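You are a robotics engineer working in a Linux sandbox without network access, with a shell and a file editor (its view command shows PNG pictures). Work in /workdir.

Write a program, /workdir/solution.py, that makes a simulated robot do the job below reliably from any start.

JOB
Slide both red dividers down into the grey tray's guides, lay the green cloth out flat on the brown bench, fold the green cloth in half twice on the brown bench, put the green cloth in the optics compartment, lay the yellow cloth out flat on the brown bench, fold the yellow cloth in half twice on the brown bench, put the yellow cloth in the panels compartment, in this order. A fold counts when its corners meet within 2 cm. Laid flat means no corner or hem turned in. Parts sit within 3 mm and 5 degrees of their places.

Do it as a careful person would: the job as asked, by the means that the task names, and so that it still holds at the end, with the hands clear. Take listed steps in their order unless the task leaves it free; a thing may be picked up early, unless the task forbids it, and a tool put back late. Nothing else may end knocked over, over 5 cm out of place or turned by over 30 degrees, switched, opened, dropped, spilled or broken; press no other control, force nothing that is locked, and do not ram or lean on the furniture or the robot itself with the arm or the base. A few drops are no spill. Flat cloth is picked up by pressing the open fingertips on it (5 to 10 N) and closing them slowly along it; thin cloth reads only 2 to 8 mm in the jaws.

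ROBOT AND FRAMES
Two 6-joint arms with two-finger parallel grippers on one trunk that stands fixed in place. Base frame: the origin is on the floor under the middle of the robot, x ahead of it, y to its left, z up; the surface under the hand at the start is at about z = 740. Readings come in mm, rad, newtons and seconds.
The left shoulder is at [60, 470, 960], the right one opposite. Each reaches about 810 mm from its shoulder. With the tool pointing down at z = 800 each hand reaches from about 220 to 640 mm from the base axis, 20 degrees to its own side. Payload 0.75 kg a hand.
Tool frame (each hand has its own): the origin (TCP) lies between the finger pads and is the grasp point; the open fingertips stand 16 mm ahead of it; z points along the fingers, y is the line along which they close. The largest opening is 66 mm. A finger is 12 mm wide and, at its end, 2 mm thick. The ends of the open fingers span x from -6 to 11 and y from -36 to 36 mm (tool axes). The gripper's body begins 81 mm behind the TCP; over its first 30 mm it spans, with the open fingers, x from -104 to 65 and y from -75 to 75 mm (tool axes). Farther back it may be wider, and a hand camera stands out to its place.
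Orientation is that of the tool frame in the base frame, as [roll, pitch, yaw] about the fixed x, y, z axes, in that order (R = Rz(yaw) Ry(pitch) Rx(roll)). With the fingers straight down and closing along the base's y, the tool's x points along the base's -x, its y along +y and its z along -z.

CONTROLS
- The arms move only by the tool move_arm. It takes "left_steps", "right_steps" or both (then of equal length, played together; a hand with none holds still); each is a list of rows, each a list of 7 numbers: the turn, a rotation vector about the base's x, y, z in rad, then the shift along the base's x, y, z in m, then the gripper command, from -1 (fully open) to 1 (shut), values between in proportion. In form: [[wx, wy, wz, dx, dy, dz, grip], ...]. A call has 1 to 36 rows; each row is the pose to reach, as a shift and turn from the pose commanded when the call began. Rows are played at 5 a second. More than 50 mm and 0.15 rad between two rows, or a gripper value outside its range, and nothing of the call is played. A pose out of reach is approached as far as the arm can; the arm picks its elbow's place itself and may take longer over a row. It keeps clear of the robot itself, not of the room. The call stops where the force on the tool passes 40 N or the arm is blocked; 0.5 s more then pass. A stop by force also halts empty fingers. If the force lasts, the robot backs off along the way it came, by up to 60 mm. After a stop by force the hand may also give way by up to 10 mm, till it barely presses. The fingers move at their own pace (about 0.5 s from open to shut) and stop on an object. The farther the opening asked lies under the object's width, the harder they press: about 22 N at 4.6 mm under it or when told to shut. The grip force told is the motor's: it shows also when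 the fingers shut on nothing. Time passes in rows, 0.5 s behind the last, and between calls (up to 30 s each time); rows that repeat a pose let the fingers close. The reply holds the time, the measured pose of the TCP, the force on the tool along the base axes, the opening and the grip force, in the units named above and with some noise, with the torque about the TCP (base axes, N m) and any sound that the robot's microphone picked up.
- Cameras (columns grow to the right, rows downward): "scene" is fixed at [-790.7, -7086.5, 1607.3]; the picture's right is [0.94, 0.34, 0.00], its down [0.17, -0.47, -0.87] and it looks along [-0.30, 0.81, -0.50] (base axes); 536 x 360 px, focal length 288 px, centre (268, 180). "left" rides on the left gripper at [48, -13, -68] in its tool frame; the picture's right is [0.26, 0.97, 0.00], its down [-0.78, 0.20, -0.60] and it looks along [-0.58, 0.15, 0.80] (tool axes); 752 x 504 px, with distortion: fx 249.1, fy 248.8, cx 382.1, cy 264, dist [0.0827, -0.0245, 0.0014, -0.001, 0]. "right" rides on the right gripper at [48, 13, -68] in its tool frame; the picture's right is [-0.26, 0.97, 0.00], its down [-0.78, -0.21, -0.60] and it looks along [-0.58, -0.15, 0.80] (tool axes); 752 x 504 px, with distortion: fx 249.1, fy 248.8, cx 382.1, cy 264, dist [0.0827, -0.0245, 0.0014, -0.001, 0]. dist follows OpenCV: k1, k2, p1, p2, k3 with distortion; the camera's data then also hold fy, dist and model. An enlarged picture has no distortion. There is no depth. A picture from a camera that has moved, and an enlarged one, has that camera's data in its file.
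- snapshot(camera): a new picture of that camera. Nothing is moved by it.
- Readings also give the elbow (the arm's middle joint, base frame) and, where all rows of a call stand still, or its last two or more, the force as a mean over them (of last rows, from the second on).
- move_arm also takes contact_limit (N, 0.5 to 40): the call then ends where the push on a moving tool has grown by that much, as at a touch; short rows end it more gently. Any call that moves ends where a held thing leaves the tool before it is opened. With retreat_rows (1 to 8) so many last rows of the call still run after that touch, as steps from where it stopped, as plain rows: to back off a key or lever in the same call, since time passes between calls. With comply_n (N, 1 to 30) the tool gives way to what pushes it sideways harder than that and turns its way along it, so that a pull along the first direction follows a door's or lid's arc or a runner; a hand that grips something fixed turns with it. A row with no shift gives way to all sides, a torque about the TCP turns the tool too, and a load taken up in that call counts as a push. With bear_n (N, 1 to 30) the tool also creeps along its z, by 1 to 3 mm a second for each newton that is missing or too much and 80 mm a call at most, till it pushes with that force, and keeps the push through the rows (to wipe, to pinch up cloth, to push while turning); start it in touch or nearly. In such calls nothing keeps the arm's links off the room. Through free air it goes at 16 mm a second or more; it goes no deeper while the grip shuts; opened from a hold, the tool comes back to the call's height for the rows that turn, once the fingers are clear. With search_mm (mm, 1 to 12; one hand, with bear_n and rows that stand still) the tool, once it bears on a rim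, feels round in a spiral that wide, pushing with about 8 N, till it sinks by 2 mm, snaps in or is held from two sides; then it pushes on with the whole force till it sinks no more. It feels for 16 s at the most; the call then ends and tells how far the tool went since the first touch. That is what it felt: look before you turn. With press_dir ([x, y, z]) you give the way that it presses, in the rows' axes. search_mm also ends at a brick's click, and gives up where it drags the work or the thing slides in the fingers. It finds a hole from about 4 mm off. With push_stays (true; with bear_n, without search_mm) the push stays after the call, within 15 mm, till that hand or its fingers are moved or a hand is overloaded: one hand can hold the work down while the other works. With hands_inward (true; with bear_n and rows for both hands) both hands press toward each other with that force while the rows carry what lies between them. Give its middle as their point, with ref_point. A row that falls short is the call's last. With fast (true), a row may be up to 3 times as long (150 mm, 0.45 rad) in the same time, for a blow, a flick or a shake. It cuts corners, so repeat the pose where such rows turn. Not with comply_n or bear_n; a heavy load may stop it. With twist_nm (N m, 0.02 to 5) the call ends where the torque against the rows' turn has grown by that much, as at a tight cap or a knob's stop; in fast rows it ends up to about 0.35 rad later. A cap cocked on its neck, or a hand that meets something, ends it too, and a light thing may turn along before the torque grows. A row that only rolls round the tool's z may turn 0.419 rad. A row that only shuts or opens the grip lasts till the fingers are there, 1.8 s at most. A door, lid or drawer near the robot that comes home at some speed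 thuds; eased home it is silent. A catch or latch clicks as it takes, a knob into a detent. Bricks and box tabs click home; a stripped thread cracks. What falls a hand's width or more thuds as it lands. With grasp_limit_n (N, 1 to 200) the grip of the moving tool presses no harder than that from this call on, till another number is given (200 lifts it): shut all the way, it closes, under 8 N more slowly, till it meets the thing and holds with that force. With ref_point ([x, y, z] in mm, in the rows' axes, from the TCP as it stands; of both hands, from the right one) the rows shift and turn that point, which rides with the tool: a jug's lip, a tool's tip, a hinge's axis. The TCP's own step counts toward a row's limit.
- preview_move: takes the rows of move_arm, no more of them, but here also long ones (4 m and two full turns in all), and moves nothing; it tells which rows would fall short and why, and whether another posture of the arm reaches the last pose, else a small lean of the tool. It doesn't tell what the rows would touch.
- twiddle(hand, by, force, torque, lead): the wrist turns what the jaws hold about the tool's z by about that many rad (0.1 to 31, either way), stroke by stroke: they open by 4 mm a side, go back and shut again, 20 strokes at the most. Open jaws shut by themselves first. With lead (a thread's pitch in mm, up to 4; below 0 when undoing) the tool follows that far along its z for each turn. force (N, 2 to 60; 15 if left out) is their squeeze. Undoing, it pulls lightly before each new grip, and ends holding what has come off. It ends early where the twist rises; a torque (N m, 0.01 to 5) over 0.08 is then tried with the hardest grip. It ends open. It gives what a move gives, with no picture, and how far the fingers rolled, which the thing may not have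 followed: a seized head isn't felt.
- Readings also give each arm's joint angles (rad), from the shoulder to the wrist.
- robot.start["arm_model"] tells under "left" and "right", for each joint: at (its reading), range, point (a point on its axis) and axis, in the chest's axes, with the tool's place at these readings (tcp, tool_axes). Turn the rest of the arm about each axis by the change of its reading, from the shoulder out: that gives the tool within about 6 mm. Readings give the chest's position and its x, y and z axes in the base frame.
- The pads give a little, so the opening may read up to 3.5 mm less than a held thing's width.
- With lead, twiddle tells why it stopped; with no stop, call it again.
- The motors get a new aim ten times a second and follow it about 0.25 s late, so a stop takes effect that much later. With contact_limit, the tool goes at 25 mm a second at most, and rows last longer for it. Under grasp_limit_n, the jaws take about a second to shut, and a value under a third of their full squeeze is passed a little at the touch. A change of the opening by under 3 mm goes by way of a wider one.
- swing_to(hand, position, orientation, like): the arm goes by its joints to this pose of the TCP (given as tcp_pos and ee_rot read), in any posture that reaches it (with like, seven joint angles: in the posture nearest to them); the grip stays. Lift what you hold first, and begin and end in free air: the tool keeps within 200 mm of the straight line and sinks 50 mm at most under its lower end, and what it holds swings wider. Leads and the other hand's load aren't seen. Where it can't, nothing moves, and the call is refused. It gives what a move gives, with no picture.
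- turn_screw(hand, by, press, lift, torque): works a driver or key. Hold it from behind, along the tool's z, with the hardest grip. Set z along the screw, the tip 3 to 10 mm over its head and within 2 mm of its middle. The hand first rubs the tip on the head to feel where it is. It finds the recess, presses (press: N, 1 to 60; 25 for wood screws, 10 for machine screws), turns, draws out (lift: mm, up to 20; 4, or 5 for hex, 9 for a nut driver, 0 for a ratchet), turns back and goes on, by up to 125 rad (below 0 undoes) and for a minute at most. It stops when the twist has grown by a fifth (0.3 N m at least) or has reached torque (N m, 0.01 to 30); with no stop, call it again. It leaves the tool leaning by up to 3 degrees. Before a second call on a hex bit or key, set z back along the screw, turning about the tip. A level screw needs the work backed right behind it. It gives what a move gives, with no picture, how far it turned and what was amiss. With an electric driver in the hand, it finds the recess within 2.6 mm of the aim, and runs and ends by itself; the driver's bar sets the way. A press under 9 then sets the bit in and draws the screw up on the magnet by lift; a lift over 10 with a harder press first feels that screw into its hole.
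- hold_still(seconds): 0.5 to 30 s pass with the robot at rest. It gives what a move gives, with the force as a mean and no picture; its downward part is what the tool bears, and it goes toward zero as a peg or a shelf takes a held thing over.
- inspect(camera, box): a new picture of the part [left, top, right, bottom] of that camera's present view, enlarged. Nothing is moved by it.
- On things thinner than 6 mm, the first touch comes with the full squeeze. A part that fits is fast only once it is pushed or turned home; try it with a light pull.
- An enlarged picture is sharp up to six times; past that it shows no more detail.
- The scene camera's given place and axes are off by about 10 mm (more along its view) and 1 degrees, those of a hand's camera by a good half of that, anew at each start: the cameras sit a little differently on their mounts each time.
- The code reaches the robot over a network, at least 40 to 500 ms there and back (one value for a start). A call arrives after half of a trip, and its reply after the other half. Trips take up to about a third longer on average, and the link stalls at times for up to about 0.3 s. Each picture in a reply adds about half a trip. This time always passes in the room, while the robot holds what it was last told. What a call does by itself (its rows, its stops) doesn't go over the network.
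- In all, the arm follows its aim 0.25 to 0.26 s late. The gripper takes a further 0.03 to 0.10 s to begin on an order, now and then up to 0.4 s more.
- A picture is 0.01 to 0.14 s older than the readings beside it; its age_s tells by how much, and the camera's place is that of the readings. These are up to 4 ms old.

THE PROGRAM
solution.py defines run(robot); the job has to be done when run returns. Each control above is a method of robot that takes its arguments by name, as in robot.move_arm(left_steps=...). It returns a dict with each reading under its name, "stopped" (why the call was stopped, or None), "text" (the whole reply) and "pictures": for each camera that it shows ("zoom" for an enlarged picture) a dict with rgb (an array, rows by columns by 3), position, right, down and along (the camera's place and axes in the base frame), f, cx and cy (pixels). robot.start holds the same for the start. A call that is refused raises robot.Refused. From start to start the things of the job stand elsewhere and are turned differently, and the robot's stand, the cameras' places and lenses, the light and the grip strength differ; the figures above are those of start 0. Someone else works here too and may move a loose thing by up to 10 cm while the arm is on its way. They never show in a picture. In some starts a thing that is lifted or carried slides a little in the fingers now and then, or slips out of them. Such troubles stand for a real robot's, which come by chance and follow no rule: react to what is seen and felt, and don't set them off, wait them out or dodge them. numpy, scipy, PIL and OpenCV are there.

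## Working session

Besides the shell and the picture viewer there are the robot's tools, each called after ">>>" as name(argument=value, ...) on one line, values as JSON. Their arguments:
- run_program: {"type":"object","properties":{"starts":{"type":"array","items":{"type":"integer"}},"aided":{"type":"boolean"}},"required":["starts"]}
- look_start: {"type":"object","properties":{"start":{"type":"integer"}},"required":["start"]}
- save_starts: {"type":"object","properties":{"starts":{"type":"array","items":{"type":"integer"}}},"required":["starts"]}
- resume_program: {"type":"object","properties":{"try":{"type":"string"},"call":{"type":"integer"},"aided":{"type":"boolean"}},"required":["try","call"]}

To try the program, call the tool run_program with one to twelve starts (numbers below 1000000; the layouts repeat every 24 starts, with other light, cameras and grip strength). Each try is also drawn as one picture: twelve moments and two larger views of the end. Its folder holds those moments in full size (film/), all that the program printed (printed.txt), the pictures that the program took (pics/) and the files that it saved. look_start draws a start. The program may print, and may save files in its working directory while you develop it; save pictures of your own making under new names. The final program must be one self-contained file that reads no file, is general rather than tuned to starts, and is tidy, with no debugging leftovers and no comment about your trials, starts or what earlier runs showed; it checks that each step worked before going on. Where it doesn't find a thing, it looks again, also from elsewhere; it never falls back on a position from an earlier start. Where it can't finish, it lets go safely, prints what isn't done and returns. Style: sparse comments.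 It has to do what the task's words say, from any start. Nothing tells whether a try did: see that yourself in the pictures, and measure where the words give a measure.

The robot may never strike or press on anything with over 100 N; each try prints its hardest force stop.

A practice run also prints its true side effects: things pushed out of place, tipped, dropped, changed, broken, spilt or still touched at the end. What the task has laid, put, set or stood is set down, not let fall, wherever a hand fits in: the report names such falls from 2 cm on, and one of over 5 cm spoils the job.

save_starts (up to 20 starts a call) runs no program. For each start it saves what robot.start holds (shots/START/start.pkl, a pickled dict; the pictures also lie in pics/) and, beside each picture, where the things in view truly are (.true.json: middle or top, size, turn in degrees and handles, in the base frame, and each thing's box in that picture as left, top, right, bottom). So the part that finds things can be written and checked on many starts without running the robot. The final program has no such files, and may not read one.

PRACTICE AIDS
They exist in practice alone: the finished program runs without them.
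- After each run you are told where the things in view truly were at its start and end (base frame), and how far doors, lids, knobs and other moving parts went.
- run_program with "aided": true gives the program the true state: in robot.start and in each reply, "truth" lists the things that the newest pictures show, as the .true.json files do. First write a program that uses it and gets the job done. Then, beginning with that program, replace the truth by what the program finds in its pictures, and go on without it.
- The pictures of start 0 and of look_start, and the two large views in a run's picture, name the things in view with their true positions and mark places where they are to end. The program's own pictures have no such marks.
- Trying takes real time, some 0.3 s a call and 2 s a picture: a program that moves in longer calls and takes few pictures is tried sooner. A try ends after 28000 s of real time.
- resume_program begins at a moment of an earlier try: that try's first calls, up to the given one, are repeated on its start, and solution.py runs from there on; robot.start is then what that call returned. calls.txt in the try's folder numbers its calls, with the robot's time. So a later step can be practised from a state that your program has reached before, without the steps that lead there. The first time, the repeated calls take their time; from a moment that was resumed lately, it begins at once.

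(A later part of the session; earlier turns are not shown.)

```bash
cd /workdir; cat src/p2_view.py src/p3_survey.py
```

```text
# Silhouette edges of the finger on the tool's +y side, with the jaws shut.
FINGER_EDGES = np.array([[[17.2, 22.2, -30], [8.1, 1.9, 16]],
                         [[8.1, 0, 16], [-1.8, 0, 16]],
                         [[-1.8, 0, 16], [-22.2, 5.7, -40]]])
FINGER_PARTS = [np.array([[8.1, 0, 16], [8.1, 2, 16], [-1.8, 0, 16], [17.2, 22.2, -30], [17, 5, -30],
                          [-22.2, 5.7, -40], [-20, 25, -40]]),
                np.array([[15, 5, -22], [16, 20, -24], [21, 6, -33], [21, 28, -33], [26, 7, -44], [26, 36, -44],
                          [26, 7, -56], [26, 38, -56], [-22.2, 5.7, -40], [-34, 8, -70], [-30, 40, -70]], float)]


def sample(image, pixels):
    x = np.clip(np.rint(pixels[..., 0]), 0, image.shape[1] - 1).astype(int)
    y = np.clip(np.rint(pixels[..., 1]), 0, image.shape[0] - 1).astype(int)
    return image[y, x]


def disc(radius):
    return cv2.getStructuringElement(cv2.MORPH_ELLIPSE, (2 * int(radius) + 1,) * 2)


def grown(mask, radius):
    return cv2.dilate(mask.astype(np.uint8), disc(radius)) > 0


def shrunk(mask, radius):
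    return cv2.erode(mask.astype(np.uint8), disc(radius)) > 0


def opened(mask, radius):
    return grown(shrunk(mask, radius), radius)


def blobs(mask, least=1):
    """The connected parts of a mask, the largest first."""
    count, labels, stats, _ = cv2.connectedComponentsWithStats(mask.astype(np.uint8))
    order = sorted(range(1, count), key=lambda i: -stats[i, cv2.CC_STAT_AREA])
    return [labels == i for i in order[:12] if stats[i, cv2.CC_STAT_AREA] >= least]


def contours(mask, mode=cv2.RETR_LIST):
    return [c[:, 0].astype(float) for c in cv2.findContours(mask.astype(np.uint8), mode, cv2.CHAIN_APPROX_NONE)[0]]


def edge_points(mask, strength, stride):
    """Sub-pixel points on the straighter parts of a mask's outline, and their outward normals."""
    points, normals = [np.zeros((0, 2))], [np.zeros((0, 2))]
    for contour in contours(mask):
        if len(contour) >= 30:
            tangent = np.roll(contour, -4, 0) - np.roll(contour, 4, 0)
            keep = (norm(tangent) > 6.5) & (contour > 5).all(1) & (contour < np.array(mask.shape[::-1]) - 6).all(1)
            points.append(contour[keep][::stride])
            normals.append(across(unit(tangent))[keep][::stride])
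    points, normals = np.vstack(points), np.vstack(normals)
    offsets = np.arange(-4, 4.1, 0.5)
    probes = points[:, None] + normals[:, None] * offsets[:, None]
    drop = np.maximum(-np.diff(map_coordinates(strength, [probes[..., 1], probes[..., 0]], order=1)), 0)
    drop = np.maximum(drop - 0.4 * drop.max(1, keepdims=True), 0) + 1e-9
    return points + normals * (drop @ (offsets[:-1] + 0.25) / drop.sum(1))[:, None], normals


def finger_segments(width):
    near = FINGER_EDGES + [0, width / 2, 0]
    return np.concatenate([near, (near * [1, -1, 1])[:, ::-1]])


class Edges:
    """Edge points as rays in the camera's frame, each with the normal of its edge."""

    def __init__(self, rays, normals):
        self.rays, self.normals = rays, normals

    def misses(self, segments, p, R):
        a, b = (segments[:, 0] - p) @ R, (segments[:, 1] - p) @ R
        planes = unit(np.cross(a, b))
        beside = (self.rays @ np.cross(planes, a).T > 0) & (self.rays @ np.cross(b, planes).T > 0)
        return np.where(beside & (self.normals @ planes.T > 0.85), np.abs(self.rays @ planes.T), np.inf)

    def match(self, segments, p, R, tolerance):
        """The rays that lie near one of the projected segments, and which one each does."""
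        misses = self.misses(segments, p, R)
        near = misses.min(1) < tolerance
        return self.rays[near], misses.argmin(1)[near]

    def without(self, segments, p, R, tolerance):
        far = self.misses(segments, p, R).min(1) >= tolerance
        return Edges(self.rays[far], self.normals[far])


def edge_misses(rays, which, segments, p, R):
    return (rays * (unit(np.cross(segments[:, 0] - p, segments[:, 1] - p)) @ R)[which]).sum(1)


def evened(which, most=10):
    """Weights that keep a long edge from counting for more than a few points."""
    return np.minimum(1, most / np.bincount(which, minlength=1)[which])


def fit_box(box, sights, spread, tolerances, hollow=False):
    """Fits a box to (edges, p, R) sights; spread is that of its shifts and turns in its own axes.

    With hollow, the edges are those of the background, and face into the box.
    """
    def placed(x):
        return box.moved(box.R @ x[:3], box.R @ x[3:])

    x, matches = np.zeros(6), []
    for tolerance in tolerances:
        now, matches = placed(x), []
        for edges, p, R in sights:
            outline = now.outline(p)[:, ::-1 if hollow else 1]
            matches.append((*edges.match(now.corners()[outline], p, R, tolerance), outline, p, R))

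        def residuals(y):
            corners = placed(y).corners()
            return np.concatenate([edge_misses(rays, which, corners[outline], p, R)
                                   for rays, which, outline, p, R in matches])

        x = robust_fit(residuals, x, spread, tolerance / 4, steps=2,
                       weight=np.concatenate([evened(match[1], 6) for match in matches]))
    return placed(x), np.concatenate([np.bincount(match[1], minlength=6) for match in matches])


class View:
    """A hand camera's picture with its true pose."""

    def __init__(self, picture, arm):
        self.arm, self.rgb, self.width = arm, picture["rgb"], arm.width
        self.K = np.array([[picture["f"], 0, picture["cx"]], [0, picture.get("fy", picture["f"]), picture["cy"]],
                           [0, 0, 1.0]])
        self.dist = np.array(picture.get("dist", np.zeros(5)), float)
        self.told = np.array(picture["position"], float), camera_axes(picture)
        self.posture = arm.posture(arm.q)
        self.known_masks = None
        self.place()

    def place(self):
        self.p, self.R = self.arm.true_camera(self.posture, *self.told, self.arm.errors)

    def colours(self):
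        """The smoothed picture, its log red/green and green/blue ratios, and its brightness."""
        image = cv2.GaussianBlur(self.rgb.astype(np.float32), (0, 0), 0.9) + 4
        return image, np.log(image[..., 0] / image[..., 1]), np.log(image[..., 1] / image[..., 2]), image.max(2)

    def rays(self, pixels):
        if not len(pixels):
            return np.zeros((0, 3))
        flat = cv2.undistortPointsIter(np.array(pixels, float).reshape(-1, 1, 2), self.K, self.dist, None, None,
                                       (3, 30, 1e-6))[:, 0]
        return unit(np.c_[flat, np.ones(len(flat))])

    def pixels(self, local):
        depth = np.maximum(local[..., 2], 1e-3)
        x, y = local[..., 0] / depth, local[..., 1] / depth
        r = np.minimum(x * x + y * y, 3.6)
        k1, k2, p1, p2, k3 = self.dist
        bent = np.stack([x * k + 2 * p1 * x * y + p2 * (r + 2 * x * x), y * k + p1 * (r + 2 * y * y) + 2 * p2 * x * y], -1)
        return bent * np.diag(self.K)[:2] + self.K[:2, 2]

    def project(self, points):
        return self.pixels((points - self.p) @ self.R)

    def shows(self, pixels, margin=2):
        return ((pixels >= margin) & (pixels <= np.array(self.rgb.shape[1::-1]) - 1 - margin)).all(-1)

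    def on_plane(self, pixels, height=0.0):
        rays = self.rays(pixels) @ self.R.T
        return self.p + rays * ((BENCH_Z + height - self.p[2]) / np.minimum(rays[:, 2], -1e-3))[:, None]

    def fingers(self, margin=3):
        mask = np.zeros(self.rgb.shape[:2], np.uint8)
        p, R = self.arm.mount
        for side in (1, -1):
            for part in FINGER_PARTS:
                local = ((part + [0, self.width / 2, 0]) * [1, side, 1] - p) @ R
                local[:, 2] = np.maximum(local[:, 2], 3)
                hull = cv2.convexHull((local[:, :2] / local[:, 2:]).astype(np.float32))[:, 0]
                rim = np.linspace(hull, np.roll(hull, -1, 0), 12, axis=1).reshape(-1, 2)
                cv2.fillPoly(mask, [np.rint(self.pixels(np.c_[rim, np.ones(len(rim))])).astype(np.int32)], 1)
        return grown(mask, margin)

    def masks(self):
        """Where the picture shows each of the things, told by colour."""
        if self.known_masks:
            return self.known_masks
        _, u, v, value = self.colours()
        free = ~self.fingers(1)
        wood = (u > 0.07) & (u < 0.5) & (v > 0.09) & (v - 1.6 * u < 0.22) & (value > 45) & free
        masks = {"wood": wood,
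                 "red": (u > 0.36) & (v < np.minimum(0.6 * u, u - 0.25)) & (value > 35),
                 "green": (u < -0.12) & (v > 0.08) & (value > 25),
                 "yellow": (v - 1.6 * u > 0.27) & (u > -0.08) & (v > 0.35) & (value > 50)}
        masks = {name: opened(mask, 1) for name, mask in masks.items()}
        masks["grey"] = (np.abs(u) < 0.2) & (u < 0.1) & (v < 0.15) & free
        self.known_masks = masks
        return masks

    def edges(self, points, normals):
        rays = self.rays(points)
        planes = unit(np.cross(rays, self.rays(points + across(normals)) - rays))
        return Edges(rays, planes * np.sign(((self.rays(points + normals) - rays) * planes).sum(1))[:, None])

    def wood_edges(self):
        image, masks = self.colours()[0], self.masks()
        points, normals = edge_points(masks["wood"], image[..., 0] - image[..., 2], 4)
        outside = points + 4 * normals
        keep = sample(masks["grey"], outside) & ~sample(self.fingers(5), outside)
        return self.edges(points[keep], normals[keep])


class Plan:
    """A grid over the bench, seen from above."""

    def __init__(self, centre, reach, cell):
        self.cell = cell
        self.origin = np.array(centre[:2], float) - reach
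        x, y = (np.arange(int(n)) * cell for n in np.broadcast_to(reach, 2) * 2 / cell + 1)
        self.xy = self.origin + np.stack(np.meshgrid(x, y), -1)

    def lookup(self, view, height=0.0):
        """A function that lays a picture's mask onto the grid at this height."""
        pixels = view.project(raised(self.xy, height))
        inside = view.shows(pixels)
        return lambda mask: sample(mask, pixels) & inside

    def world(self, cells):
        return self.origin + np.asarray(cells) * self.cell

    def cells(self, xy):
        return (np.asarray(xy)[..., :2] - self.origin) / self.cell


def rectangle(xy):
    """Centre, heading of the long side and half sizes of the tightest rectangle."""
    centre, size, angle = cv2.minAreaRect(xy.astype(np.float32))
    yaw = np.radians(angle) + (np.pi / 2 if size[1] > size[0] else 0)
    return np.array(centre, float), wrap(yaw, np.pi), np.sort(size)[::-1] / 2
# Tip position (y to the arm's own side), yaw from the arm's bearing toward its side, outward lean.
SURVEY_POSES = [(330, 250, 1050, 0.5, -0.3), (330, 420, 1000, -1.3, -0.1), (480, 330, 900, -1.7, 0.25),
                (560, 200, 900, -0.6, 0.45), (520, 170, 960, 1.3, 0.3), (400, 150, 880, 2.2, 0.0),
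                (340, 170, 900, -0.7, 0.0), (430, 300, 980, 1.7, -0.1), (330, 250, 1040, -0.4, -0.25)]


def fit_mount(arm, views):
    """Finds where the camera sits on the hand, from the outline of the open fingers."""
    brightness = np.percentile([view.colours()[3] for view in views], 75, axis=0).astype(np.float32)
    dark = opened(brightness < 0.55 * np.median(brightness[60:200, 250:500]), 1)
    edges = views[0].edges(*edge_points(dark, -brightness, 1))
    segments = finger_segments(np.median([view.width for view in views]))
    p0, R0 = arm.told_mount

    def mount(x):
        return p0 + x[:3], R0 @ rot(x[3:])

    best = (0, None)
    for depth in (0, -10, 10):
        x = np.r_[R0[:, 2] * depth, 0, 0, 0]
        for tolerance in (0.15, 0.1, 0.06, 0.03, 0.015, 0.007):
            rays, which = edges.match(segments, *mount(x), tolerance)
            x = robust_fit(lambda y: edge_misses(rays, which, segments, *mount(y)), x, [6, 6, 9] + [0.008] * 3,
                           tolerance / 5, weight=evened(which))
        support = np.minimum(np.bincount(edges.match(segments, *mount(x), 0.004)[1], minlength=6), 40)
        if support.sum() > best[0] and (support > 5).sum() >= 5:
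            best = support.sum(), x
    if best[1] is None:
        raise Failure(f"the {arm.name} camera doesn't show its fingers")
    arm.mount = mount(best[1])
    arm.errors[15:] = np.r_[R0.T @ best[1][:3], best[1][3:]]
    trace("mount", arm.name, best)  #dbg


def woodiness(plan, views, height, kinds):
    """From 1 where a cell shows these kinds to -1 where it shows grey; nearer views count more."""
    wood, grey = np.zeros((2,) + plan.xy.shape[:2])
    for view in views:
        masks, laid = view.masks(), plan.lookup(view, height)
        weight = (300 / norm(raised(plan.xy) - view.p)) ** 4
        wood += weight * laid(np.any([masks[kind] for kind in kinds], axis=0))
        grey += weight * laid(masks["grey"])
    return (wood - grey) / (wood + grey + 1e-9)


class Scene:
    """The bench and the tray, fitted together with both arms' errors."""

    def __init__(self, arms, views):
        self.arms, self.sights = arms, []
        for arm in arms:
            fit_mount(arm, [view for view in views if view.arm is arm])
        self.priors = [np.r_[np.zeros(15), arm.errors[15:]] for arm in arms]
        for view in views:
            view.place()
            self.add(view)
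        self.sketch(views)
        self.refine((0.25, 0.18, 0.12, 0.08, 0.05, 0.03, 0.015, 0.008, 0.005))

    def add(self, view):
        self.sights.append((view.arm, view.posture, view.told, view.wood_edges()))

    def sketch(self, views):
        plan = Plan((550, 0), (600, 1100), 5)
        tops = blobs(opened(woodiness(plan, views, 0, ("wood", "green", "yellow", "red")) > 0, 2), 4000)
        if not tops:
            raise Failure("the bench isn't in sight")
        centre, yaw, half = rectangle(plan.xy[tops[0]])
        self.bench = Box(raised(centre, -15), rot_z(yaw), np.r_[half, 15])
        self.tray = self.sketch_tray(views)

    def sketch_tray(self, views):
        """The tray-sized patch of the bench that shows most grey, with most wood round it."""
        plan = Plan(self.bench.centre, np.ptp(self.bench.corners(), axis=0)[:2] / 2, 6)
        wood = woodiness(plan, views, TRAY_HALF[2], ("wood",)) * (self.bench.clearance(plan.xy) < -15)
        offsets, best = Plan((0, 0), 246, 6).xy, (-np.inf,)
        for yaw in np.arange(-15, 15) * np.pi / 30:
            gap = Box(np.zeros(3), rot_z(yaw), TRAY_HALF).clearance(offsets)
            score = cv2.filter2D(wood, -1, (gap < 30) - 2.0 * (gap < 0), borderType=cv2.BORDER_CONSTANT)
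            if score.max() > best[0]:
                best = score.max(), plan.xy.reshape(-1, 2)[score.argmax()], yaw
        return Box(raised(best[1], TRAY_HALF[2]), rot_z(best[2]), TRAY_HALF)

    def track_tray(self, views, guess=None):
        """Measures the tray anew, as it is loose; tells how far it has moved."""
        sights = [(view.wood_edges().without(self.bench.corners()[self.bench.outline(view.p)], view.p, view.R, 0.015),
                   view.p, view.R) for view in views]
        tray, support = fit_box(guess or self.tray, sights, [30, 30, 0.01, 1e-4, 1e-4, 0.1],
                                (0.3, 0.2, 0.12, 0.06, 0.03, 0.015, 0.008), hollow=True)
        share = support.sum() / max(sum(len(edges.rays) for edges, _, _ in sights), 1)
        moved = norm(tray.corners() - self.tray.corners()).max()
        trace("tray", tray.centre, np.degrees(heading(tray.R[:, 0])), support[support > 0], share, moved, [(t["centre"], t["yaw"]) for t in truth("cloth tray")])  #dbg
        if (support >= 4).sum() < (1 if moved < 3 else 2) or share < 0.5:
            raise Failure("the tray isn't where it was")
        self.tray = tray
        return moved

    def refine(self, tolerances=(0.01, 0.005)):
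        size = len(ERROR_SPREAD)
        for tolerance in tolerances:
            groups, weights = [], []
            for arm in self.arms:
                sights = [sight[1:] for sight in self.sights if sight[0] is arm]
                posture = [np.array(part) for part in zip(*(sight[0] for sight in sights))]
                told = [np.array(part) for part in zip(*(sight[1] for sight in sights))]
                rays, pairs, owners = [], [], []
                for i, (p, R) in enumerate(zip(*arm.true_camera(posture, *told, arm.errors))):
                    outline = np.vstack([self.bench.outline(p), self.tray.outline(p)[:, ::-1] + 8])
                    corners = np.vstack([self.bench.corners(), self.tray.corners()])
                    found, which = sights[i][2].match(corners[outline], p, R, tolerance)
                    rays.append(found)
                    pairs.append(outline[which])
                    owners.append(np.full(len(which), i))
                    weights.append(evened(which, 5))
                groups.append((arm, posture, told, np.vstack(rays), np.vstack(pairs), np.concatenate(owners)))

            def boxes(x):
                bench = self.bench.moved(np.r_[x[:2], 0], UP * x[2])
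                bench.half[:2] += x[3:5]
                return bench, self.tray.moved(np.r_[x[5:7], 0], UP * x[7])

            def residuals(x):
                corners, misses = np.vstack([box.corners() for box in boxes(x[2 * size:])]), []
                for errors, (arm, posture, told, rays, pairs, owners) in zip(np.split(x[:2 * size], 2), groups):
                    p, R = arm.true_camera(posture, *told, errors)
                    planes = unit(np.cross(corners[pairs[:, 0]] - p[owners], corners[pairs[:, 1]] - p[owners]))
                    misses.append((apply(R[owners], rays) * planes).sum(1))
                return np.concatenate(misses)

            x = robust_fit(residuals, np.r_[self.arms[0].errors, self.arms[1].errors, np.zeros(8)],
                           np.r_[ERROR_SPREAD, ERROR_SPREAD, 80, 80, 0.2, 80, 80, 80, 80, 0.2], tolerance / 4,
                           np.r_[self.priors[0], self.priors[1], np.zeros(8)], np.concatenate(weights), steps=2)
            self.misfit = np.median(np.abs(residuals(x)))
            self.support = sum(len(group[3]) for group in groups) / sum(len(sight[3].rays) for sight in self.sights)
            self.bench, self.tray = boxes(x[2 * size:])
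            self.arms[0].errors, self.arms[1].errors = np.split(x[:2 * size], 2)
        trace("scene", self.bench.centre, self.bench.half, heading(self.bench.R[:, 0]), self.tray.centre, heading(self.tray.R[:, 0]), "px", self.misfit * 250, self.support)  #dbg
```

```bash
cd /workdir; cat src/p4_cell.py src/p5_dividers.py
```

```text
TRAVEL_HEIGHT = 110.0


def survey_pose(arm, x, y, z, yaw, lean):
    tip = vec(x, y * arm.side, z)
    bearing = arm.bearing(tip)
    return tip, tool_rotation(bearing + arm.side * yaw, lean * direction(bearing))


class Cell(Motion):
    """The robot at its bench: looking, and getting about safely."""

    def __init__(self, robot):
        super().__init__(robot)
        self.scene = None

    def snap(self, arm, around=None):
        """A picture of the arm's camera; given points, only the part that holds them, enlarged."""
        box = None
        if around is not None:
            blank = View(self.robot.start["pictures"][arm.name], arm)
            blank.told = arm.read_p + arm.read_R @ arm.told_mount[0], arm.read_R @ arm.told_mount[1]
            blank.place()
            pixels, size = blank.project(around), np.array(blank.rgb.shape[1::-1])
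            zoom = np.clip((size / np.ptp(pixels, axis=0)).min(), 1, 5)
            corner = np.clip((pixels.min(0) + pixels.max(0) - size / zoom) / 2, 0, size - size / zoom)
            box = [int(c) for c in np.r_[corner, corner + size / zoom]] if zoom > 1.3 else None
        reply = self.robot.inspect(camera=arm.name, box=box) if box else self.robot.snapshot(camera=arm.name)
        if not box:
            arm.follow(reply["pictures"][arm.name])
        view = View(reply["pictures"]["zoom" if box else arm.name], arm)
        trace_view(view, reply, "zoom" if box else "snap")  #dbg
        return view

    def survey(self):
        """Looks round from several postures and fits the scene and the arms' errors."""
        views = []
        for shift in (0.0, 0.3):
            for x, y, z, yaw, lean in SURVEY_POSES:
                self.move({arm: [survey_pose(arm, x, y, z, yaw - shift, lean)] for arm in self.arms}, rest=1)
                views += [self.snap(arm) for arm in self.arms]
            try:
                self.scene = Scene(self.arms, views)
            except Failure as failure:
                print(failure)
                continue
            if self.scene.misfit < 0.0015 and self.scene.support > 0.6:
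                for view in views:
                    view.place()
                return views
        raise Failure("the bench and the tray couldn't be measured")

    def rest_pose(self, arm):
        tip = vec(330, 330 * arm.side, BENCH_Z + 240)
        return tip, tool_rotation(arm.bearing(tip))

    def park(self, arm):
        if norm(arm.tip - self.rest_pose(arm)[0]) > 30:
            self.go({arm: self.rest_pose(arm)})

    def route(self, arm, tip, R, *opening, height=TRAVEL_HEIGHT):
        """Waypoints that rise to a safe height, cross, and come down to the pose."""
        here, now = arm.pose
        path, level = [], BENCH_Z + height
        if norm(tip[:2] - here[:2]) > 40 or norm(rotvec(R @ now.T)) > 0.5:
            if here[2] < level - 10:
                path.append((raised(here, height), now))
            if tip[2] < level - 10:
                path.append((raised(tip, height), R, *opening))
        return path + [(tip, R, *opening)]

    def go(self, goals, height=TRAVEL_HEIGHT, **options):
        routes = {arm: self.route(arm, *goal, height=height) for arm, goal in goals.items()}
        if not self.move(routes, **options):
            trace("go stopped")  #dbg
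            self.move({arm: [(arm.tip + 30 * UP, arm.pose[1])] for arm in goals})
            if not self.move({arm: self.route(arm, *goal, height=height + 30) for arm, goal in goals.items()}, **options):
                raise Failure("an arm is blocked on its way")

    def viewpoint(self, arm, target, height=400.0, back=150.0, swing=0.0):
        """A pose with the camera this high and about this far back, the target clear of the fingers."""
        sight = unit(vec(-0.4, 0.11 * arm.side, 0.9))
        for extra in range(0, 500, 20):
            way = direction(arm.bearing(target) + swing)
            eye = raised(target[:2] - way * (back + extra), height)
            pitch = np.arctan2(back + extra, eye[2] - target[2]) - np.arctan2(-sight[0], sight[2])
            R = tool_rotation(heading(way), pitch * way) @ rot(vec(np.arcsin(sight[1]), 0, 0))
            tip = eye + R @ (TIP - arm.mount[0])
            if arm.ease(tip, R) > 0.3:
                return tip, R
            if norm(eye[:2] - arm.shoulder[:2]) < 330:
                break
        return self.rest_pose(arm)

    def let_go(self):
        """Opens both hands where they are and draws them up and back."""
        for arm in self.arms:
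            if arm.opening < 25:
                self.set_opening({arm: 28}, rows=2)
        self.go({arm: (*self.rest_pose(arm), MAX_OPENING) for arm in self.arms})

    def look_round(self):
        """Pictures of the whole working part of the bench."""
        views = []
        for x, y, z, yaw, lean in (SURVEY_POSES[i] for i in (0, 4, 7, 8)):
            self.go({arm: survey_pose(arm, x, y, z, yaw, lean) + (MAX_OPENING,) for arm in self.arms}, rest=1)
            views += [self.snap(arm) for arm in self.arms]
        self.scene.track_tray(views, self.scene.sketch_tray(views))
        return views

    def look_into_tray(self):
        """Two pictures from over the tray's middle, facing either way across it."""
        arm, views = self.right, []
        for _ in range(3):
            for way in sorted((1, -1), key=lambda way: way * (arm.pose[1][:, 0] @ self.scene.tray.R[:, 1])):
                facing = way * self.scene.tray.R[:2, 1]
                tip = raised(self.scene.tray.centre[:2] - 50 * facing - 13 * across(facing), 150)
                R = arm.reaching(tip, heading(facing), lean=-0.15 * facing)
                if R is None:
                    raise Failure("the tray is out of reach")
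                self.go({arm: (tip, R, MAX_OPENING)}, rest=1)
                views.append(self.snap(arm))
            if self.scene.track_tray(views[-2:]) < 15:
                break
        return views[-2:]
GRIP_INSET = 48.0
GRIP_DEPTH = 22.0


def red_edges(view, others=()):
    """The outline of what is red, but for that of these other dividers."""
    image, masks = view.colours()[0], view.masks()
    points, normals = edge_points(masks["red"], image[..., 0] - 1.25 * image[..., 1], 2)
    outside = points + 4 * normals
    keep = ~sample(view.fingers(3) | masks["green"] | masks["yellow"], outside)
    edges = view.edges(points[keep], normals[keep])
    for box in others:
        edges = edges.without(box.corners()[box.outline(view.p)], view.p, view.R, 3.5 / norm(box.centre - view.p))
    return edges


def fit_held(box, pose, sights):
    """A divider in the fingers: where it was, unless a slid or turned one explains clearly more."""
    fits = [(1.12, fit_box(box, sights, [1.5, 0.5, 1.2, 0.02, 0.015, 0.008], (0.02, 0.01, 0.005))[0])]
    for angle in (0, 0.12, -0.12, 0.3, -0.3):
        turn = pose[1][:, 1] * angle
        guess = box.moved((rot(turn) - np.eye(3)) @ (box.centre - pose[0] + 10 * pose[1][:, 2]), turn)
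        fits.append((1, fit_box(guess, sights, [8, 0.3, 6, 0.01, 0.12, 0.005], (0.12, 0.06, 0.03, 0.015, 0.008, 0.004))[0]))

    def support(fit):
        which = [edges.match(fit.corners()[fit.outline(p)], p, R, 0.006)[1] for edges, p, R in sights]
        return np.sqrt(np.bincount(np.concatenate(which), minlength=1)).sum()

    trace("fit_held", [round(support(fit), 1) for _, fit in fits])  #dbg
    return max(fits, key=lambda fit: fit[0] * support(fit[1]))[1]


def red_share(box, views):
    """The share of the box that shows red, of what no finger hides."""
    inner = np.array([[x, y, z] for x in np.linspace(-0.93, 0.93, 15) for y in (-0.4, 0.4) for z in (-0.7, 0, 0.7)])
    red = seen = 0
    for view in views:
        pixels = view.project(box.centre + (inner * box.half) @ box.R.T)
        masks = view.masks()
        clear = view.shows(pixels) & ~sample(view.fingers(3) | masks["green"] | masks["yellow"], pixels)
        red, seen = red + sample(masks["red"], pixels)[clear].sum(), seen + clear.sum()
    return red / max(seen, 20)


def stands(box):
    return abs(box.R[2, 2]) > 0.94


def find_dividers(views, bench):
    """The dividers that the views show, standing or lying, as boxes."""
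    plan = Plan(bench.centre, np.ptp(bench.corners(), axis=0)[:2] / 2, 3)
    heights = (8, 22, 38, 55)
    red, seen = np.zeros((2, len(heights)) + plan.xy.shape[:2])
    for view in views:
        masks = view.masks()
        clear = ~(view.fingers(3) | masks["green"] | masks["yellow"])
        for i, height in enumerate(heights):
            laid = plan.lookup(view, height)
            red[i] += laid(masks["red"])
            seen[i] += laid(clear)
    filled = (red >= 0.7 * seen) & (red >= 1)
    sights = [(red_edges(view), view.p, view.R) for view in views]
    standing, flat = np.eye(3), rot(vec(np.pi / 2, 0, 0))
    found = []
    for cases, least in (([(filled[:3].all(0), standing, 22)], 0.88),
                         ([(filled[0], flat, 7), (filled[1], flat, 24), (filled[2], flat, 40),
                           (filled[1:3].all(0), standing, 30), (filled[2:].all(0), standing, 52)], 0.7)):
        boxes = [fit_box(guess, sights, [15, 6, 6, 0.3, 0.1, 0.1], (0.06, 0.03, 0.015, 0.008, 0.005))[0]
                 for footprint, *pose in cases for guess in divider_guesses(plan, footprint, *pose)]
        boxes = [box for box in boxes if red_share(box, views) > 0.8]
        while boxes and len(found) < 2:
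            support, share, box = max(((*explained(box, sights), box) for box in boxes), key=lambda fit: fit[0] * fit[1] ** 2)
            trace("candidate", box.centre, box.R[2], support, share)  #dbg
            boxes.remove(box)
            if support > 40 and share > least and all(norm(other.centre - box.centre) > 25 for other in found):
                found.append(box)
                sights = [(edges.without(box.corners()[box.outline(p)], p, R, 0.012), p, R) for edges, p, R in sights]
        if len(found) == 2:
            break
    trace("dividers", [(b.centre, round(np.degrees(heading(b.R[:, 0])), 1), round(b.R[2, 2], 2)) for b in found])  #dbg
    return found


def divider_guesses(plan, footprint, posture, height):
    for blob in blobs(footprint, 60)[:3]:
        xy = plan.xy[blob]
        for _ in range(2):
            if len(xy) >= 60:
                centre, yaw, reach = longest_strip(xy, 2 * np.abs(posture[1]) @ DIVIDER_HALF)
                for along in (reach[0] + DIVIDER_HALF[0], reach[1] - DIVIDER_HALF[0]):
                    guess = Box(raised(centre + direction(yaw) * along, height), rot_z(yaw) @ posture, DIVIDER_HALF)
                    yield guess
                xy = xy[guess.clearance(xy) > 8]


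def explained(box, sights):
    """How many edge points lie right on a box's outline, and their share of those round it."""
    counts = [sum(len(edges.match(box.corners()[box.outline(p)], p, R, tolerance)[0]) for edges, p, R in sights)
              for tolerance in (0.005, 0.04)]
    return counts[0], counts[0] / max(counts[1], 1)


def longest_strip(xy, width):
    """The middle, heading and ends of the strip of this width that holds most of the points."""
    best = (0,)
    for yaw in np.arange(0, np.pi, 0.03):
        side = np.sort(xy @ across(direction(yaw)))
        counts = np.searchsorted(side, side + width) - np.arange(len(side))
        if counts.max() > best[0]:
            best = counts.max(), yaw, side[counts.argmax()] + width / 2
    _, yaw, side = best
    inside = xy[np.abs(xy @ across(direction(yaw)) - side) <= width / 2 + 0.1]
    along = (inside - inside.mean(0)) @ direction(yaw)
    return inside.mean(0), yaw, (along.min(), along.max())


def cloth_near(views, points, radius=14):
    """Whether most views that show the surroundings of one of these points show cloth there."""
    ring = points[:, None, :2] + radius * direction(np.arange(8) * np.pi / 4)
    cloth = seen = 0
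    for view in views:
        pixels, masks = view.project(raised(ring, 6)), view.masks()
        shown = [sample(mask, pixels) & view.shows(pixels) for mask in (masks["green"] | masks["yellow"], masks["wood"])]
        cloth, seen = cloth + shown[0], seen + (shown[0] | shown[1])
    return bool((cloth > 0.75 * seen).any())
```

```bash
cd /workdir; cat src/p6_insert.py src/p7_sheet.py src/p8_hands.py
```

```text
CARRY_HEIGHT = 57.0
GUIDE_HEIGHT = 29.0
ROUNDS = 8
# Steps into the guides: shift along, and place and depth of the leading lower edge; roll.
ENTRY = [(0, -4, 5, 0.27), (3.5, -4, 5.5, 0.27), (-3.5, -3.5, 6, 0.27), (0, -2, 6.5, 0.27), (0, 3.5, 9, 0.27),
         (0, 2, 13, 0.1), (0, 0, 16, 0)]


def in_hand(box, pose):
    return Box((box.centre - pose[0]) @ pose[1], pose[1].T @ box.R, box.half)


def in_world(held, pose):
    return Box(pose[0] + pose[1] @ held.centre, pose[1] @ held.R, held.half)


def hand_for(held, box):
    """The hand's pose that puts the held thing where this box is."""
    R = box.R @ held.R.T
    return box.centre - R @ held.centre, R


def upright(xy, yaw, foot=0.0):
    return Box(raised(xy, foot + DIVIDER_HALF[2]), rot_z(yaw), DIVIDER_HALF)


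def ends(box):
    return box.centre + np.outer([1, -1], box.R[:, 0]) * DIVIDER_HALF[0]


def gap_to(box, other):
    return min(norm(ends(box) - ends(other)).max(), norm(ends(box) - ends(other)[::-1]).max())


def in_guides(box, slot, height=2.5):
    """Whether a divider stands in this slot with neither end more than this above its seat."""
    along, aside, above = np.abs(slot.local(ends(box))).max(0)
    return stands(box) and along < DIVIDER_HALF[0] + 7 and aside < 8 and above < height


class DividerWork:
    def __init__(self, cell, views):
        self.cell, self.held = cell, None
        self.take_stock(views)

    def slot(self, side):
        tray = self.cell.scene.tray
        return upright(tray.centre + side * SLOT_OFFSET * tray.R[:, 0], heading(tray.R[:, 1]), TRAY_FLOOR - BENCH_Z)

    def take_stock(self, views):
        self.views = views
        found = find_dividers(views, self.cell.scene.bench)
        self.loose = [box for box in found if self.cell.scene.tray.clearance(box.centre) > 0]
        self.empty = [1, -1]
        if len(self.loose) < 2:
            self.check_tray()

    def check_tray(self):
        """Looks into the tray from two sides and presses down what stands high in its guides."""
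        cell, arm = self.cell, self.cell.right
        for attempt in range(4):
            views = cell.look_into_tray()
            sights = [(red_edges(view), view.p, view.R) for view in views]
            fitted = {side: fit_box(self.slot(side), sights, [1.5, 1.5, 10, 0.02, 0.08, 0.01],
                                    (0.06, 0.03, 0.015, 0.008, 0.004)) for side in (1, -1)}
            fitted = {side: box for side, (box, support) in fitted.items() if support.sum() > 40
                      and red_share(box, views) > 0.65 and in_guides(box, self.slot(side), GUIDE_HEIGHT - 3)}
            trace("in tray", {side: self.slot(side).local(ends(box)) for side, box in fitted.items()}, [(t["centre"], t["tilt"]) for t in truth("divider")])  #dbg
            [trace_box(view, *fitted.values()) for view in views]  #dbg
            high = [box for side, box in fitted.items() if not in_guides(box, self.slot(side))]
            if not high or attempt == 3:
                break
            for box in high:
                self.press_down(arm, box)
        self.empty = [side for side in (1, -1) if side not in fitted or not in_guides(fitted[side], self.slot(side))]
        self.loose = [box for box in self.loose if cell.scene.tray.clearance(box.centre) > 0] + high
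        if len(self.loose) < len(self.empty):
            self.loose += [box for box in find_dividers(views, cell.scene.bench) if cell.scene.tray.clearance(box.centre) <= 0
                           and all(norm(box.centre - other.centre) > 15 for other in fitted.values())]

    def press_down(self, arm, box):
        cell = self.cell
        spot = box.centre + (max(ends(box), key=lambda end: end[2]) - box.centre) * 0.7 + UP * DIVIDER_HALF[2]
        R = tool_rotation(arm.bearing(spot) + wrap(heading(box.R[:, 1]) - arm.bearing(spot), np.pi))
        cell.go({arm: (spot + 12 * UP, R, 0)}, rest=1)
        cell.settle({arm: (spot + 8 * UP, R)})
        cell.move({arm: [(raised(spot, TRAY_FLOOR - BENCH_Z + 2 * DIVIDER_HALF[2] - 12), R)]}, step=4, rest=1)
        cell.move({arm: [(spot + 30 * UP, R)]}, step=15)

    def run(self):
        for _ in range(ROUNDS):
            try:
                if self.empty:
                    self.advance()
                    if not self.empty:
                        self.check_tray()
                if not self.empty:
                    return
            except Failure as failure:
                trace("FAIL", failure)  #dbg
                self.recover()
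        raise Failure("the dividers aren't both in their guides")

    def recover(self):
        for arm in self.cell.arms:
            if self.held and arm.opening == 0 and arm.width > 7:
                box = in_world(self.held, arm.pose)
                if self.cell.scene.tray.clearance(box.centre) > 0 or box.corners()[:, 2].min() > TRAY_FLOOR + GUIDE_HEIGHT + 5:
                    self.cell.move({arm: [(raised(arm.tip, CARRY_HEIGHT + 25), arm.pose[1])]}, step=12)
                    with suppress(Failure):
                        self.set_aside(arm)
        self.held = None
        self.cell.let_go()
        self.take_stock(self.cell.look_round())

    def advance(self):
        """Puts one divider in, or brings it to where the right hand can take it."""
        cell = self.cell
        for arm in (cell.right, cell.left):
            grips = [(grip[0], box) for box in self.loose if stands(box) for grip in [self.grip(arm, box)] if grip]
            if grips:
                break
        else:
            raise Failure("no divider can be taken")
        self.pick(arm, min(grips, key=lambda option: option[0])[1])
        if arm is cell.right:
            self.insert(arm, self.empty[0])
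        else:
            self.set_aside(arm)

    def grip(self, arm, box):
        """Cost, tip and orientation of the plainest way to take a standing divider, or None."""
        axis, options = unit(box.R[:2, 0]), []
        others = [other for other in self.loose if other is not box]
        if self.cell.scene.tray.clearance(box.centre) > -20:
            others.append(self.cell.scene.tray)
        for way in (axis, -axis):
            for inset in (GRIP_INSET, 32, 68, 88, 18):
                tip = box.centre - np.r_[way, 0] * (DIVIDER_HALF[0] - inset) + UP * (DIVIDER_HALF[2] - GRIP_DEPTH)
                fingers = tip[:2] + np.outer([-18, 18], across(way))
                room = min([other.clearance(fingers).min() for other in others] + [30])
                cost = abs(inset - GRIP_INSET) / 80 + max(0, 20 - room) / 8 + 2 * cloth_near(self.views, fingers)
                options += [(cost + abs(along) + 3 * abs(aside), tip, heading(way), along * way + aside * across(way))
                            for along in np.arange(-3, 4) * 0.15 for aside in np.arange(-3, 4) * 0.1
                            if abs(aside) < 0.25 or arm is self.cell.left]
        for cost, tip, yaw, lean in sorted(options, key=lambda option: option[0]):
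            R = tool_rotation(yaw, lean)
            if arm.ease(tip + 70 * UP, R) > 0 and min(arm.ease(tip + h * UP, R, exact=True) for h in (0, 70)) > 0.2:
                return cost, tip, R
        return None

    def refit(self, box, view, spread):
        found, support = fit_box(box, [(red_edges(view), view.p, view.R)], spread, (0.12, 0.06, 0.03, 0.015, 0.008, 0.004))
        share = red_share(found, [view])
        trace("refit", box.local(found.centre), np.degrees(rotvec(box.R.T @ found.R)), support, share)  #dbg
        trace_box(view, box, found)  #dbg
        if support.sum() < 30 or share < 0.45:
            raise Failure("the divider isn't where it should be")
        return found

    def pick(self, arm, box):
        cell = self.cell
        self.loose.remove(box)
        for _ in range(3):
            grip = self.grip(arm, box)
            if grip is None:
                raise Failure("the divider is out of reach")
            _, tip, R = grip
            cell.park(cell.other(arm))
            cell.go({arm: (tip + 50 * UP, R, 44)}, rest=1)
            before, box = box, self.refit(box, cell.snap(arm), [10, 10, 1.5, 0.01, 0.02, 0.1])
            if gap_to(before, box) < 8:
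                break
        tip = box.centre + box.R[:, 0] * box.local(tip)[0] + UP * (DIVIDER_HALF[2] - GRIP_DEPTH)
        if not cell.move({arm: [(tip + 30 * UP, R, 34), (tip, R)]}, step=12, rest=1):
            raise Failure("the fingers met something over the divider")
        cell.set_opening({arm: 0}, rows=3)
        trace("grasp", arm.name, arm.width, arm.tip - tip, yaw_and_lean(R)[1], box.local(tip))  #dbg
        if not 7 < arm.width < 16:
            raise Failure("the fingers missed the divider")
        held = in_hand(box, arm.pose)
        side, along = vec(0, np.sign(held.R[1, 1]), 0), unit(held.R[:, 0] * [1, 0, 1])
        self.held = Box(held.centre * [1, 0, 1], np.stack([along, side, np.cross(along, side)], 1), DIVIDER_HALF)
        lift = max(CARRY_HEIGHT + BENCH_Z - box.corners()[:, 2].min(), 20)
        cell.move({arm: [(tip + lift * UP, R)]}, step=14, rest=1)
        if self.check_hold(arm).corners()[:, 2].min() < BENCH_Z + 20:
            raise Failure("the divider didn't come up")

    def carry(self, arm, boxes, **options):
        return self.cell.move({arm: [hand_for(self.held, box) for box in boxes]}, rest=1, **options)

    def check_hold(self, arm, view=None):
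        """Measures how the divider sits in the fingers, and gives its place."""
        if arm.width < 7:
            raise Failure("the divider slipped out")
        seen = self.refit(in_world(self.held, arm.pose), view or self.cell.snap(arm), [8, 0.7, 6, 0.06, 0.12, 0.008])
        self.held = in_hand(seen, arm.pose)
        trace("held", self.held.centre, "world", seen.centre, np.degrees(rotvec(seen.R)), [(t["centre"], t["yaw"], t["tilt"]) for t in truth("divider")])  #dbg
        return seen

    def half_turn(self, arm, place):
        """No turn or a half turn of the place, whichever the hand takes better."""
        def merit(turn):
            tip, R = hand_for(self.held, place.moved(UP * CARRY_HEIGHT, turn))
            return 6 * min(arm.ease(tip, R), 0.6) - abs(arm.joints(tip - R @ TIP, R)[0][5] - arm.q[5]) / 2

        return max((0 * UP, np.pi * UP), key=merit)

    def insert(self, arm, side):
        cell = self.cell
        turn = self.half_turn(arm, self.slot(side))
        shifts = [0, 3, -3, 0, 5.5, -5.5]
        for _ in range(8):
            self.carry(arm, [self.slot(side).moved(UP * (CARRY_HEIGHT - 4), turn)], step=28)
            view = cell.snap(arm)
            self.check_hold(arm, view)
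            if cell.scene.track_tray([view]) < 10 and shifts \
                    and self.enter(arm, self.slot(side).moved(shifts.pop(0) * self.slot(side).R[:, 0], turn)):
                break
        else:
            raise Failure("the divider doesn't go into its guides")
        here = in_world(self.held, arm.pose)
        self.carry(arm, [upright(here.centre, heading(here.R[:, 0]), TRAY_FLOOR - BENCH_Z - 2)], step=5)
        self.release(arm)
        self.empty.remove(side)

    def enter(self, arm, slot):
        """Dips one lower edge into the guides, slides it up to their ribs and rights the divider."""
        inward = np.sign((arm.shoulder - slot.centre) @ slot.R[:, 1])
        edge = DIVIDER_HALF * [0, inward, -1]

        def place(along, aside, depth, roll):
            R = slot.R @ rot(vec(-inward * roll, 0, 0))
            return Box(slot.centre + slot.R @ (edge + [along, inward * aside, GUIDE_HEIGHT - depth]) - R @ edge, R, slot.half)

        over = place(0, ENTRY[0][1], -6, ENTRY[0][3])
        self.carry(arm, [over.moved(8 * UP), over], step=10, turn=0.08)
        self.cell.settle({arm: hand_for(self.held, over)}, within=1.3, tries=2)
        trace("over", over.local(in_world(self.held, arm.pose).centre))  #dbg
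        free = self.carry(arm, [place(*step) for step in ENTRY], step=3.5, turn=0.05)
        trace("entered", slot.local(ends(in_world(self.held, arm.pose))), arm.force)  #dbg
        if free and arm.width > 7 and in_guides(in_world(self.held, arm.pose), slot, GUIDE_HEIGHT - 8):
            return True
        self.cell.move({arm: [(arm.tip + 28 * UP, arm.pose[1])]}, step=10)
        return False

    def release(self, arm):
        self.cell.set_opening({arm: 28}, rows=2)
        self.cell.move({arm: [(arm.tip + 35 * UP, arm.pose[1]), (arm.tip + 75 * UP, arm.pose[1], 50)]}, step=18, rest=1)
        self.held = None

    def set_aside(self, arm):
        """Stands the held divider on a free place that both hands reach."""
        cell, options = self.cell, []
        for x in range(300, 561, 20):
            for y in range(-120, 121, 20):
                for yaw in np.arange(-3, 3) * np.pi / 3 + np.pi / 2:
                    points = vec(x, y) + np.outer(np.linspace(-90, 90, 7), direction(yaw))
                    room = min([other.clearance(points).min() for other in self.loose + [cell.scene.tray]]
                               + [-cell.scene.bench.clearance(points).max(), 45])
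                    far = norm(points[2:5] - cell.right.shoulder[:2]).min()
                    options.append((max(far, 560) - 6 * room + 20 * abs(np.cos(yaw)), yaw, points))
        for _, yaw, points in sorted(options, key=lambda option: option[0]):
            place = upright(points[3], yaw)
            if min(arm.ease(*hand_for(self.held, place.moved(UP * h))) for h in (0, CARRY_HEIGHT)) > 0.3 \
                    and not cloth_near(self.views, points):
                break
        else:
            raise Failure("there is no place for the divider")
        self.carry(arm, [place.moved(UP * CARRY_HEIGHT)], step=28)
        self.check_hold(arm)
        self.carry(arm, [place.moved(UP * 10)], step=15)
        self.carry(arm, [place.moved(-UP * 2)], step=4)
        self.release(arm)
        self.loose.append(self.refit(place, cell.snap(arm), [3, 3, 4, 0.03, 0.05, 0.03]))
class Sheet:
    """A cloth's silhouette on the bench."""

    def __init__(self, views, colour, centre, reach=380.0, cell=1.5):
        self.views, self.plan = views, Plan(centre, reach, cell)
        cloth, bare = np.zeros((2,) + self.plan.xy.shape[:2], bool)
        for view in views:
            masks, laid = view.masks(), self.plan.lookup(view, 2)
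            cloth |= laid(masks[colour])
            bare |= laid(masks["wood"] & ~masks[colour])
        parts = blobs(opened(cloth & ~bare, 1), 300 / cell ** 2)
        if not parts:
            raise Failure(f"the {colour} cloth isn't in sight")
        self.mask, self.bare = parts[0], grown(bare, 5 / cell)
        rim = max(contours(self.mask, cv2.RETR_EXTERNAL), key=len)
        self.outline = evenly_spaced(self.plan.world(rim))
        self.sure = sample(self.bare, self.plan.cells(self.outline))
        self.points = self.plan.xy[self.mask]
        self.centre, self.area = self.points.mean(0), len(self.points) * cell ** 2

    def tip_near(self, xy, radius=35.0):
        """The silhouette's outermost point round this one, and the way it points."""
        tip = self.outline[norm(self.outline - xy).argmin()]
        for _ in range(2):
            outward = unit(tip - self.points[norm(self.points - tip) < radius].mean(0))
            near = self.outline[norm(self.outline - tip) < 12]
            tip = near[(near @ outward).argmax()]
        return tip, outward

    def farthest(self, origin):
        return self.tip_near(self.outline[norm(self.outline - origin[:2]).argmax()])


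def evenly_spaced(loop, spacing=1.0):
    loop = gaussian_filter1d(loop, 1.0, axis=0, mode="wrap")
    loop = np.vstack([loop, loop[:1]])
    way = np.r_[0, np.cumsum(norm(np.diff(loop, axis=0)))]
    at = np.arange(0, way[-1], spacing)
    return np.stack([np.interp(at, way, loop[:, 0]), np.interp(at, way, loop[:, 1])], 1)


def quadrangle(outline):
    """The corners of the four lines that follow an outline best, anticlockwise."""
    centre, yaw, half = rectangle(outline)
    lines = []
    for k in range(4):
        normal = direction(yaw + k * np.pi / 2)
        along, out = (outline - centre) @ across(normal), (outline - centre) @ normal
        keep = (np.abs(along) < 0.85 * half[1 - k % 2]) & (out > 0.6 * half[k % 2])
        x = vec(half[k % 2], 0)
        for scale in (10, 4, 2):
            x = robust_fit(lambda y: out[keep] - y[0] - y[1] * along[keep], x, [50, 0.3], scale, prior=x)
        lines.append(np.r_[normal - x[1] * across(normal), x[0]])
    return np.array([centre + np.linalg.solve([a[:2], b[:2]], [a[2], b[2]]) for a, b in zip(lines, lines[1:] + lines[:1])])


def hang_length(view, colour, top):
    """How far a cloth hangs below the point that holds it."""
    parts = blobs(view.masks()[colour], 60)
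    if not parts:
        raise Failure(f"the {colour} cloth isn't in sight")
    rays, facing = view.rays(np.vstack(contours(parts[0]))) @ view.R.T, unit((top - view.p) * [1, 1, 0])
    points = view.p + rays * ((top - view.p) @ facing / np.maximum(rays @ facing, 1e-3))[:, None]
    return top[2] - points[:, 2].min(), norm((points - top)[points[:, 2].argmin(), :2])
# Spheres round a hand, from its fingertips: centre and radius.
HAND_SPHERES = np.array([[0, 0, -15, 25], [0, 25, -60, 33], [0, -25, -60, 33], [0, 50, -108, 30], [0, -50, -108, 30],
                         [-75, 0, -112, 35], [42, 0, -92, 28], [0, 0, -115, 50], [0, 0, -170, 45], [0, 0, -216, 45]], float)
PRESS_DEPTH = 6.0


def hands_gap(pose, other):
    a, b = (p + HAND_SPHERES[:, :3] @ R.T for p, R in (pose[:2], other[:2]))
    return (norm(a[:, None] - b) - HAND_SPHERES[:, 3, None] - HAND_SPHERES[:, 3]).min()


class Hands:
    """The ways of taking, carrying and laying down cloth."""

    def __init__(self, cell):
        self.cell = cell

    def pinch_poses(self, arm, xy, facing, stiffness=1.0):
        """Costs and poses with the jaws level, closing across the heading facing where that is in reach."""
        tip, options = raised(xy), []
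        for yaw in facing + np.arange(24) * np.pi / 12:
            for lean in (0, 0.15, -0.15, 0.3, -0.3, 0.45, -0.45, 0.6, -0.6):
                R = tool_rotation(yaw, lean * direction(yaw))
                if min(arm.ease(tip, R), arm.ease(tip + 45 * UP, R)) > 0.25:
                    cost = stiffness * abs(wrap(yaw - facing, np.pi)) + 1.5 * abs(lean) \
                        + 0.15 * abs(wrap(yaw - arm.bearing(tip)))
                    options.append((cost, tip, R))
        return sorted(options, key=lambda option: option[0])

    def plan_pinch(self, spots, stiffness=1.0):
        """Poses for {arm: (xy, facing)} that keep the hands apart, with their cost; or None."""
        options = {arm: self.pinch_poses(arm, *spot, stiffness) for arm, spot in spots.items()}
        for arm in self.cell.arms:
            options.setdefault(arm, [(0, *arm.pose)] if arm.opening == 0 else [(0, *self.cell.rest_pose(arm))])
        left, right = options[self.cell.left][:40], options[self.cell.right][:40]
        for a, b in sorted(((a, b) for a in left for b in right), key=lambda pair: pair[0][0] + pair[1][0]):
            if hands_gap(a[1:], b[1:]) > 25:
                poses = {self.cell.left: a[1:], self.cell.right: b[1:]}
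                return a[0] + b[0], {arm: poses[arm] for arm in spots}
        return None

    def hover(self, poses, opening, height=45):
        self.cell.go({arm: (tip + height * UP, R, opening) for arm, (tip, R) in poses.items()}, height=90, rest=1)

    def pinch(self, poses, opening, depth=PRESS_DEPTH, rows=6):
        """Presses the open fingertips down, closes them along the bench and lifts a little."""
        paths = {arm: [(tip + 15 * UP, R, opening), (tip + 4 * UP, R), (tip - depth * UP, R), (tip - depth * UP, R)]
                 + [(tip - depth * UP, R, w) for w in np.linspace(opening, 0, rows + 1)[1:]]
                 + [(tip - depth * UP, R), (tip + 4 * UP, R), (tip + 18 * UP, R)] for arm, (tip, R) in poses.items()}
        self.cell.move(paths, step=16)
        trace("pinch", [(arm.name, arm.width, arm.tip - poses[arm][0], np.degrees(yaw_and_lean(poses[arm][1])[0]).round(), norm(yaw_and_lean(poses[arm][1])[1]).round(2)) for arm in poses])  #dbg
        return all(arm.width > 0.7 for arm in poses)

    def held_pose(self, arm, tip, yaw, lean=(0.0, 0.0)):
        R = arm.reaching(tip, yaw, max_lean=0.9, lean=lean)
        if R is None:
            raise Failure(f"the cloth is out of the {arm.name} hand's reach")
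        return tip, R

    def release(self, arms, opening=30):
        cell = self.cell
        cell.set_opening({arm: opening for arm in arms}, rows=3)
        cell.move({arm: [(arm.tip - 25 * arm.pose[1][:, 2], arm.pose[1]),
                         self.held_pose(arm, arm.tip - 25 * arm.pose[1][:, 2] + 45 * UP, *yaw_and_lean(arm.pose[1]))]
                   for arm in arms}, step=15)

    def stretch(self, most=350):
        """Draws the hands apart till the cloth is taut; gives their distance."""
        cell = self.cell
        way = unit(cell.left.tip - cell.right.tip)
        for _ in range(4):
            before = norm(cell.left.tip - cell.right.tip)
            extra = (most - before) / 2
            if extra < 3 or cell.move({arm: [(arm.tip + arm.side * extra * way, arm.pose[1])] for arm in cell.arms},
                                      step=5, contact_limit=5):
                break
            trace("stretch", before, norm(cell.left.tip - cell.right.tip), cell.left.force @ way, cell.right.force @ way, cell.left.width, cell.right.width)  #dbg
            if norm(cell.left.tip - cell.right.tip) < before + 8:
                break
        return norm(cell.left.tip - cell.right.tip)
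```

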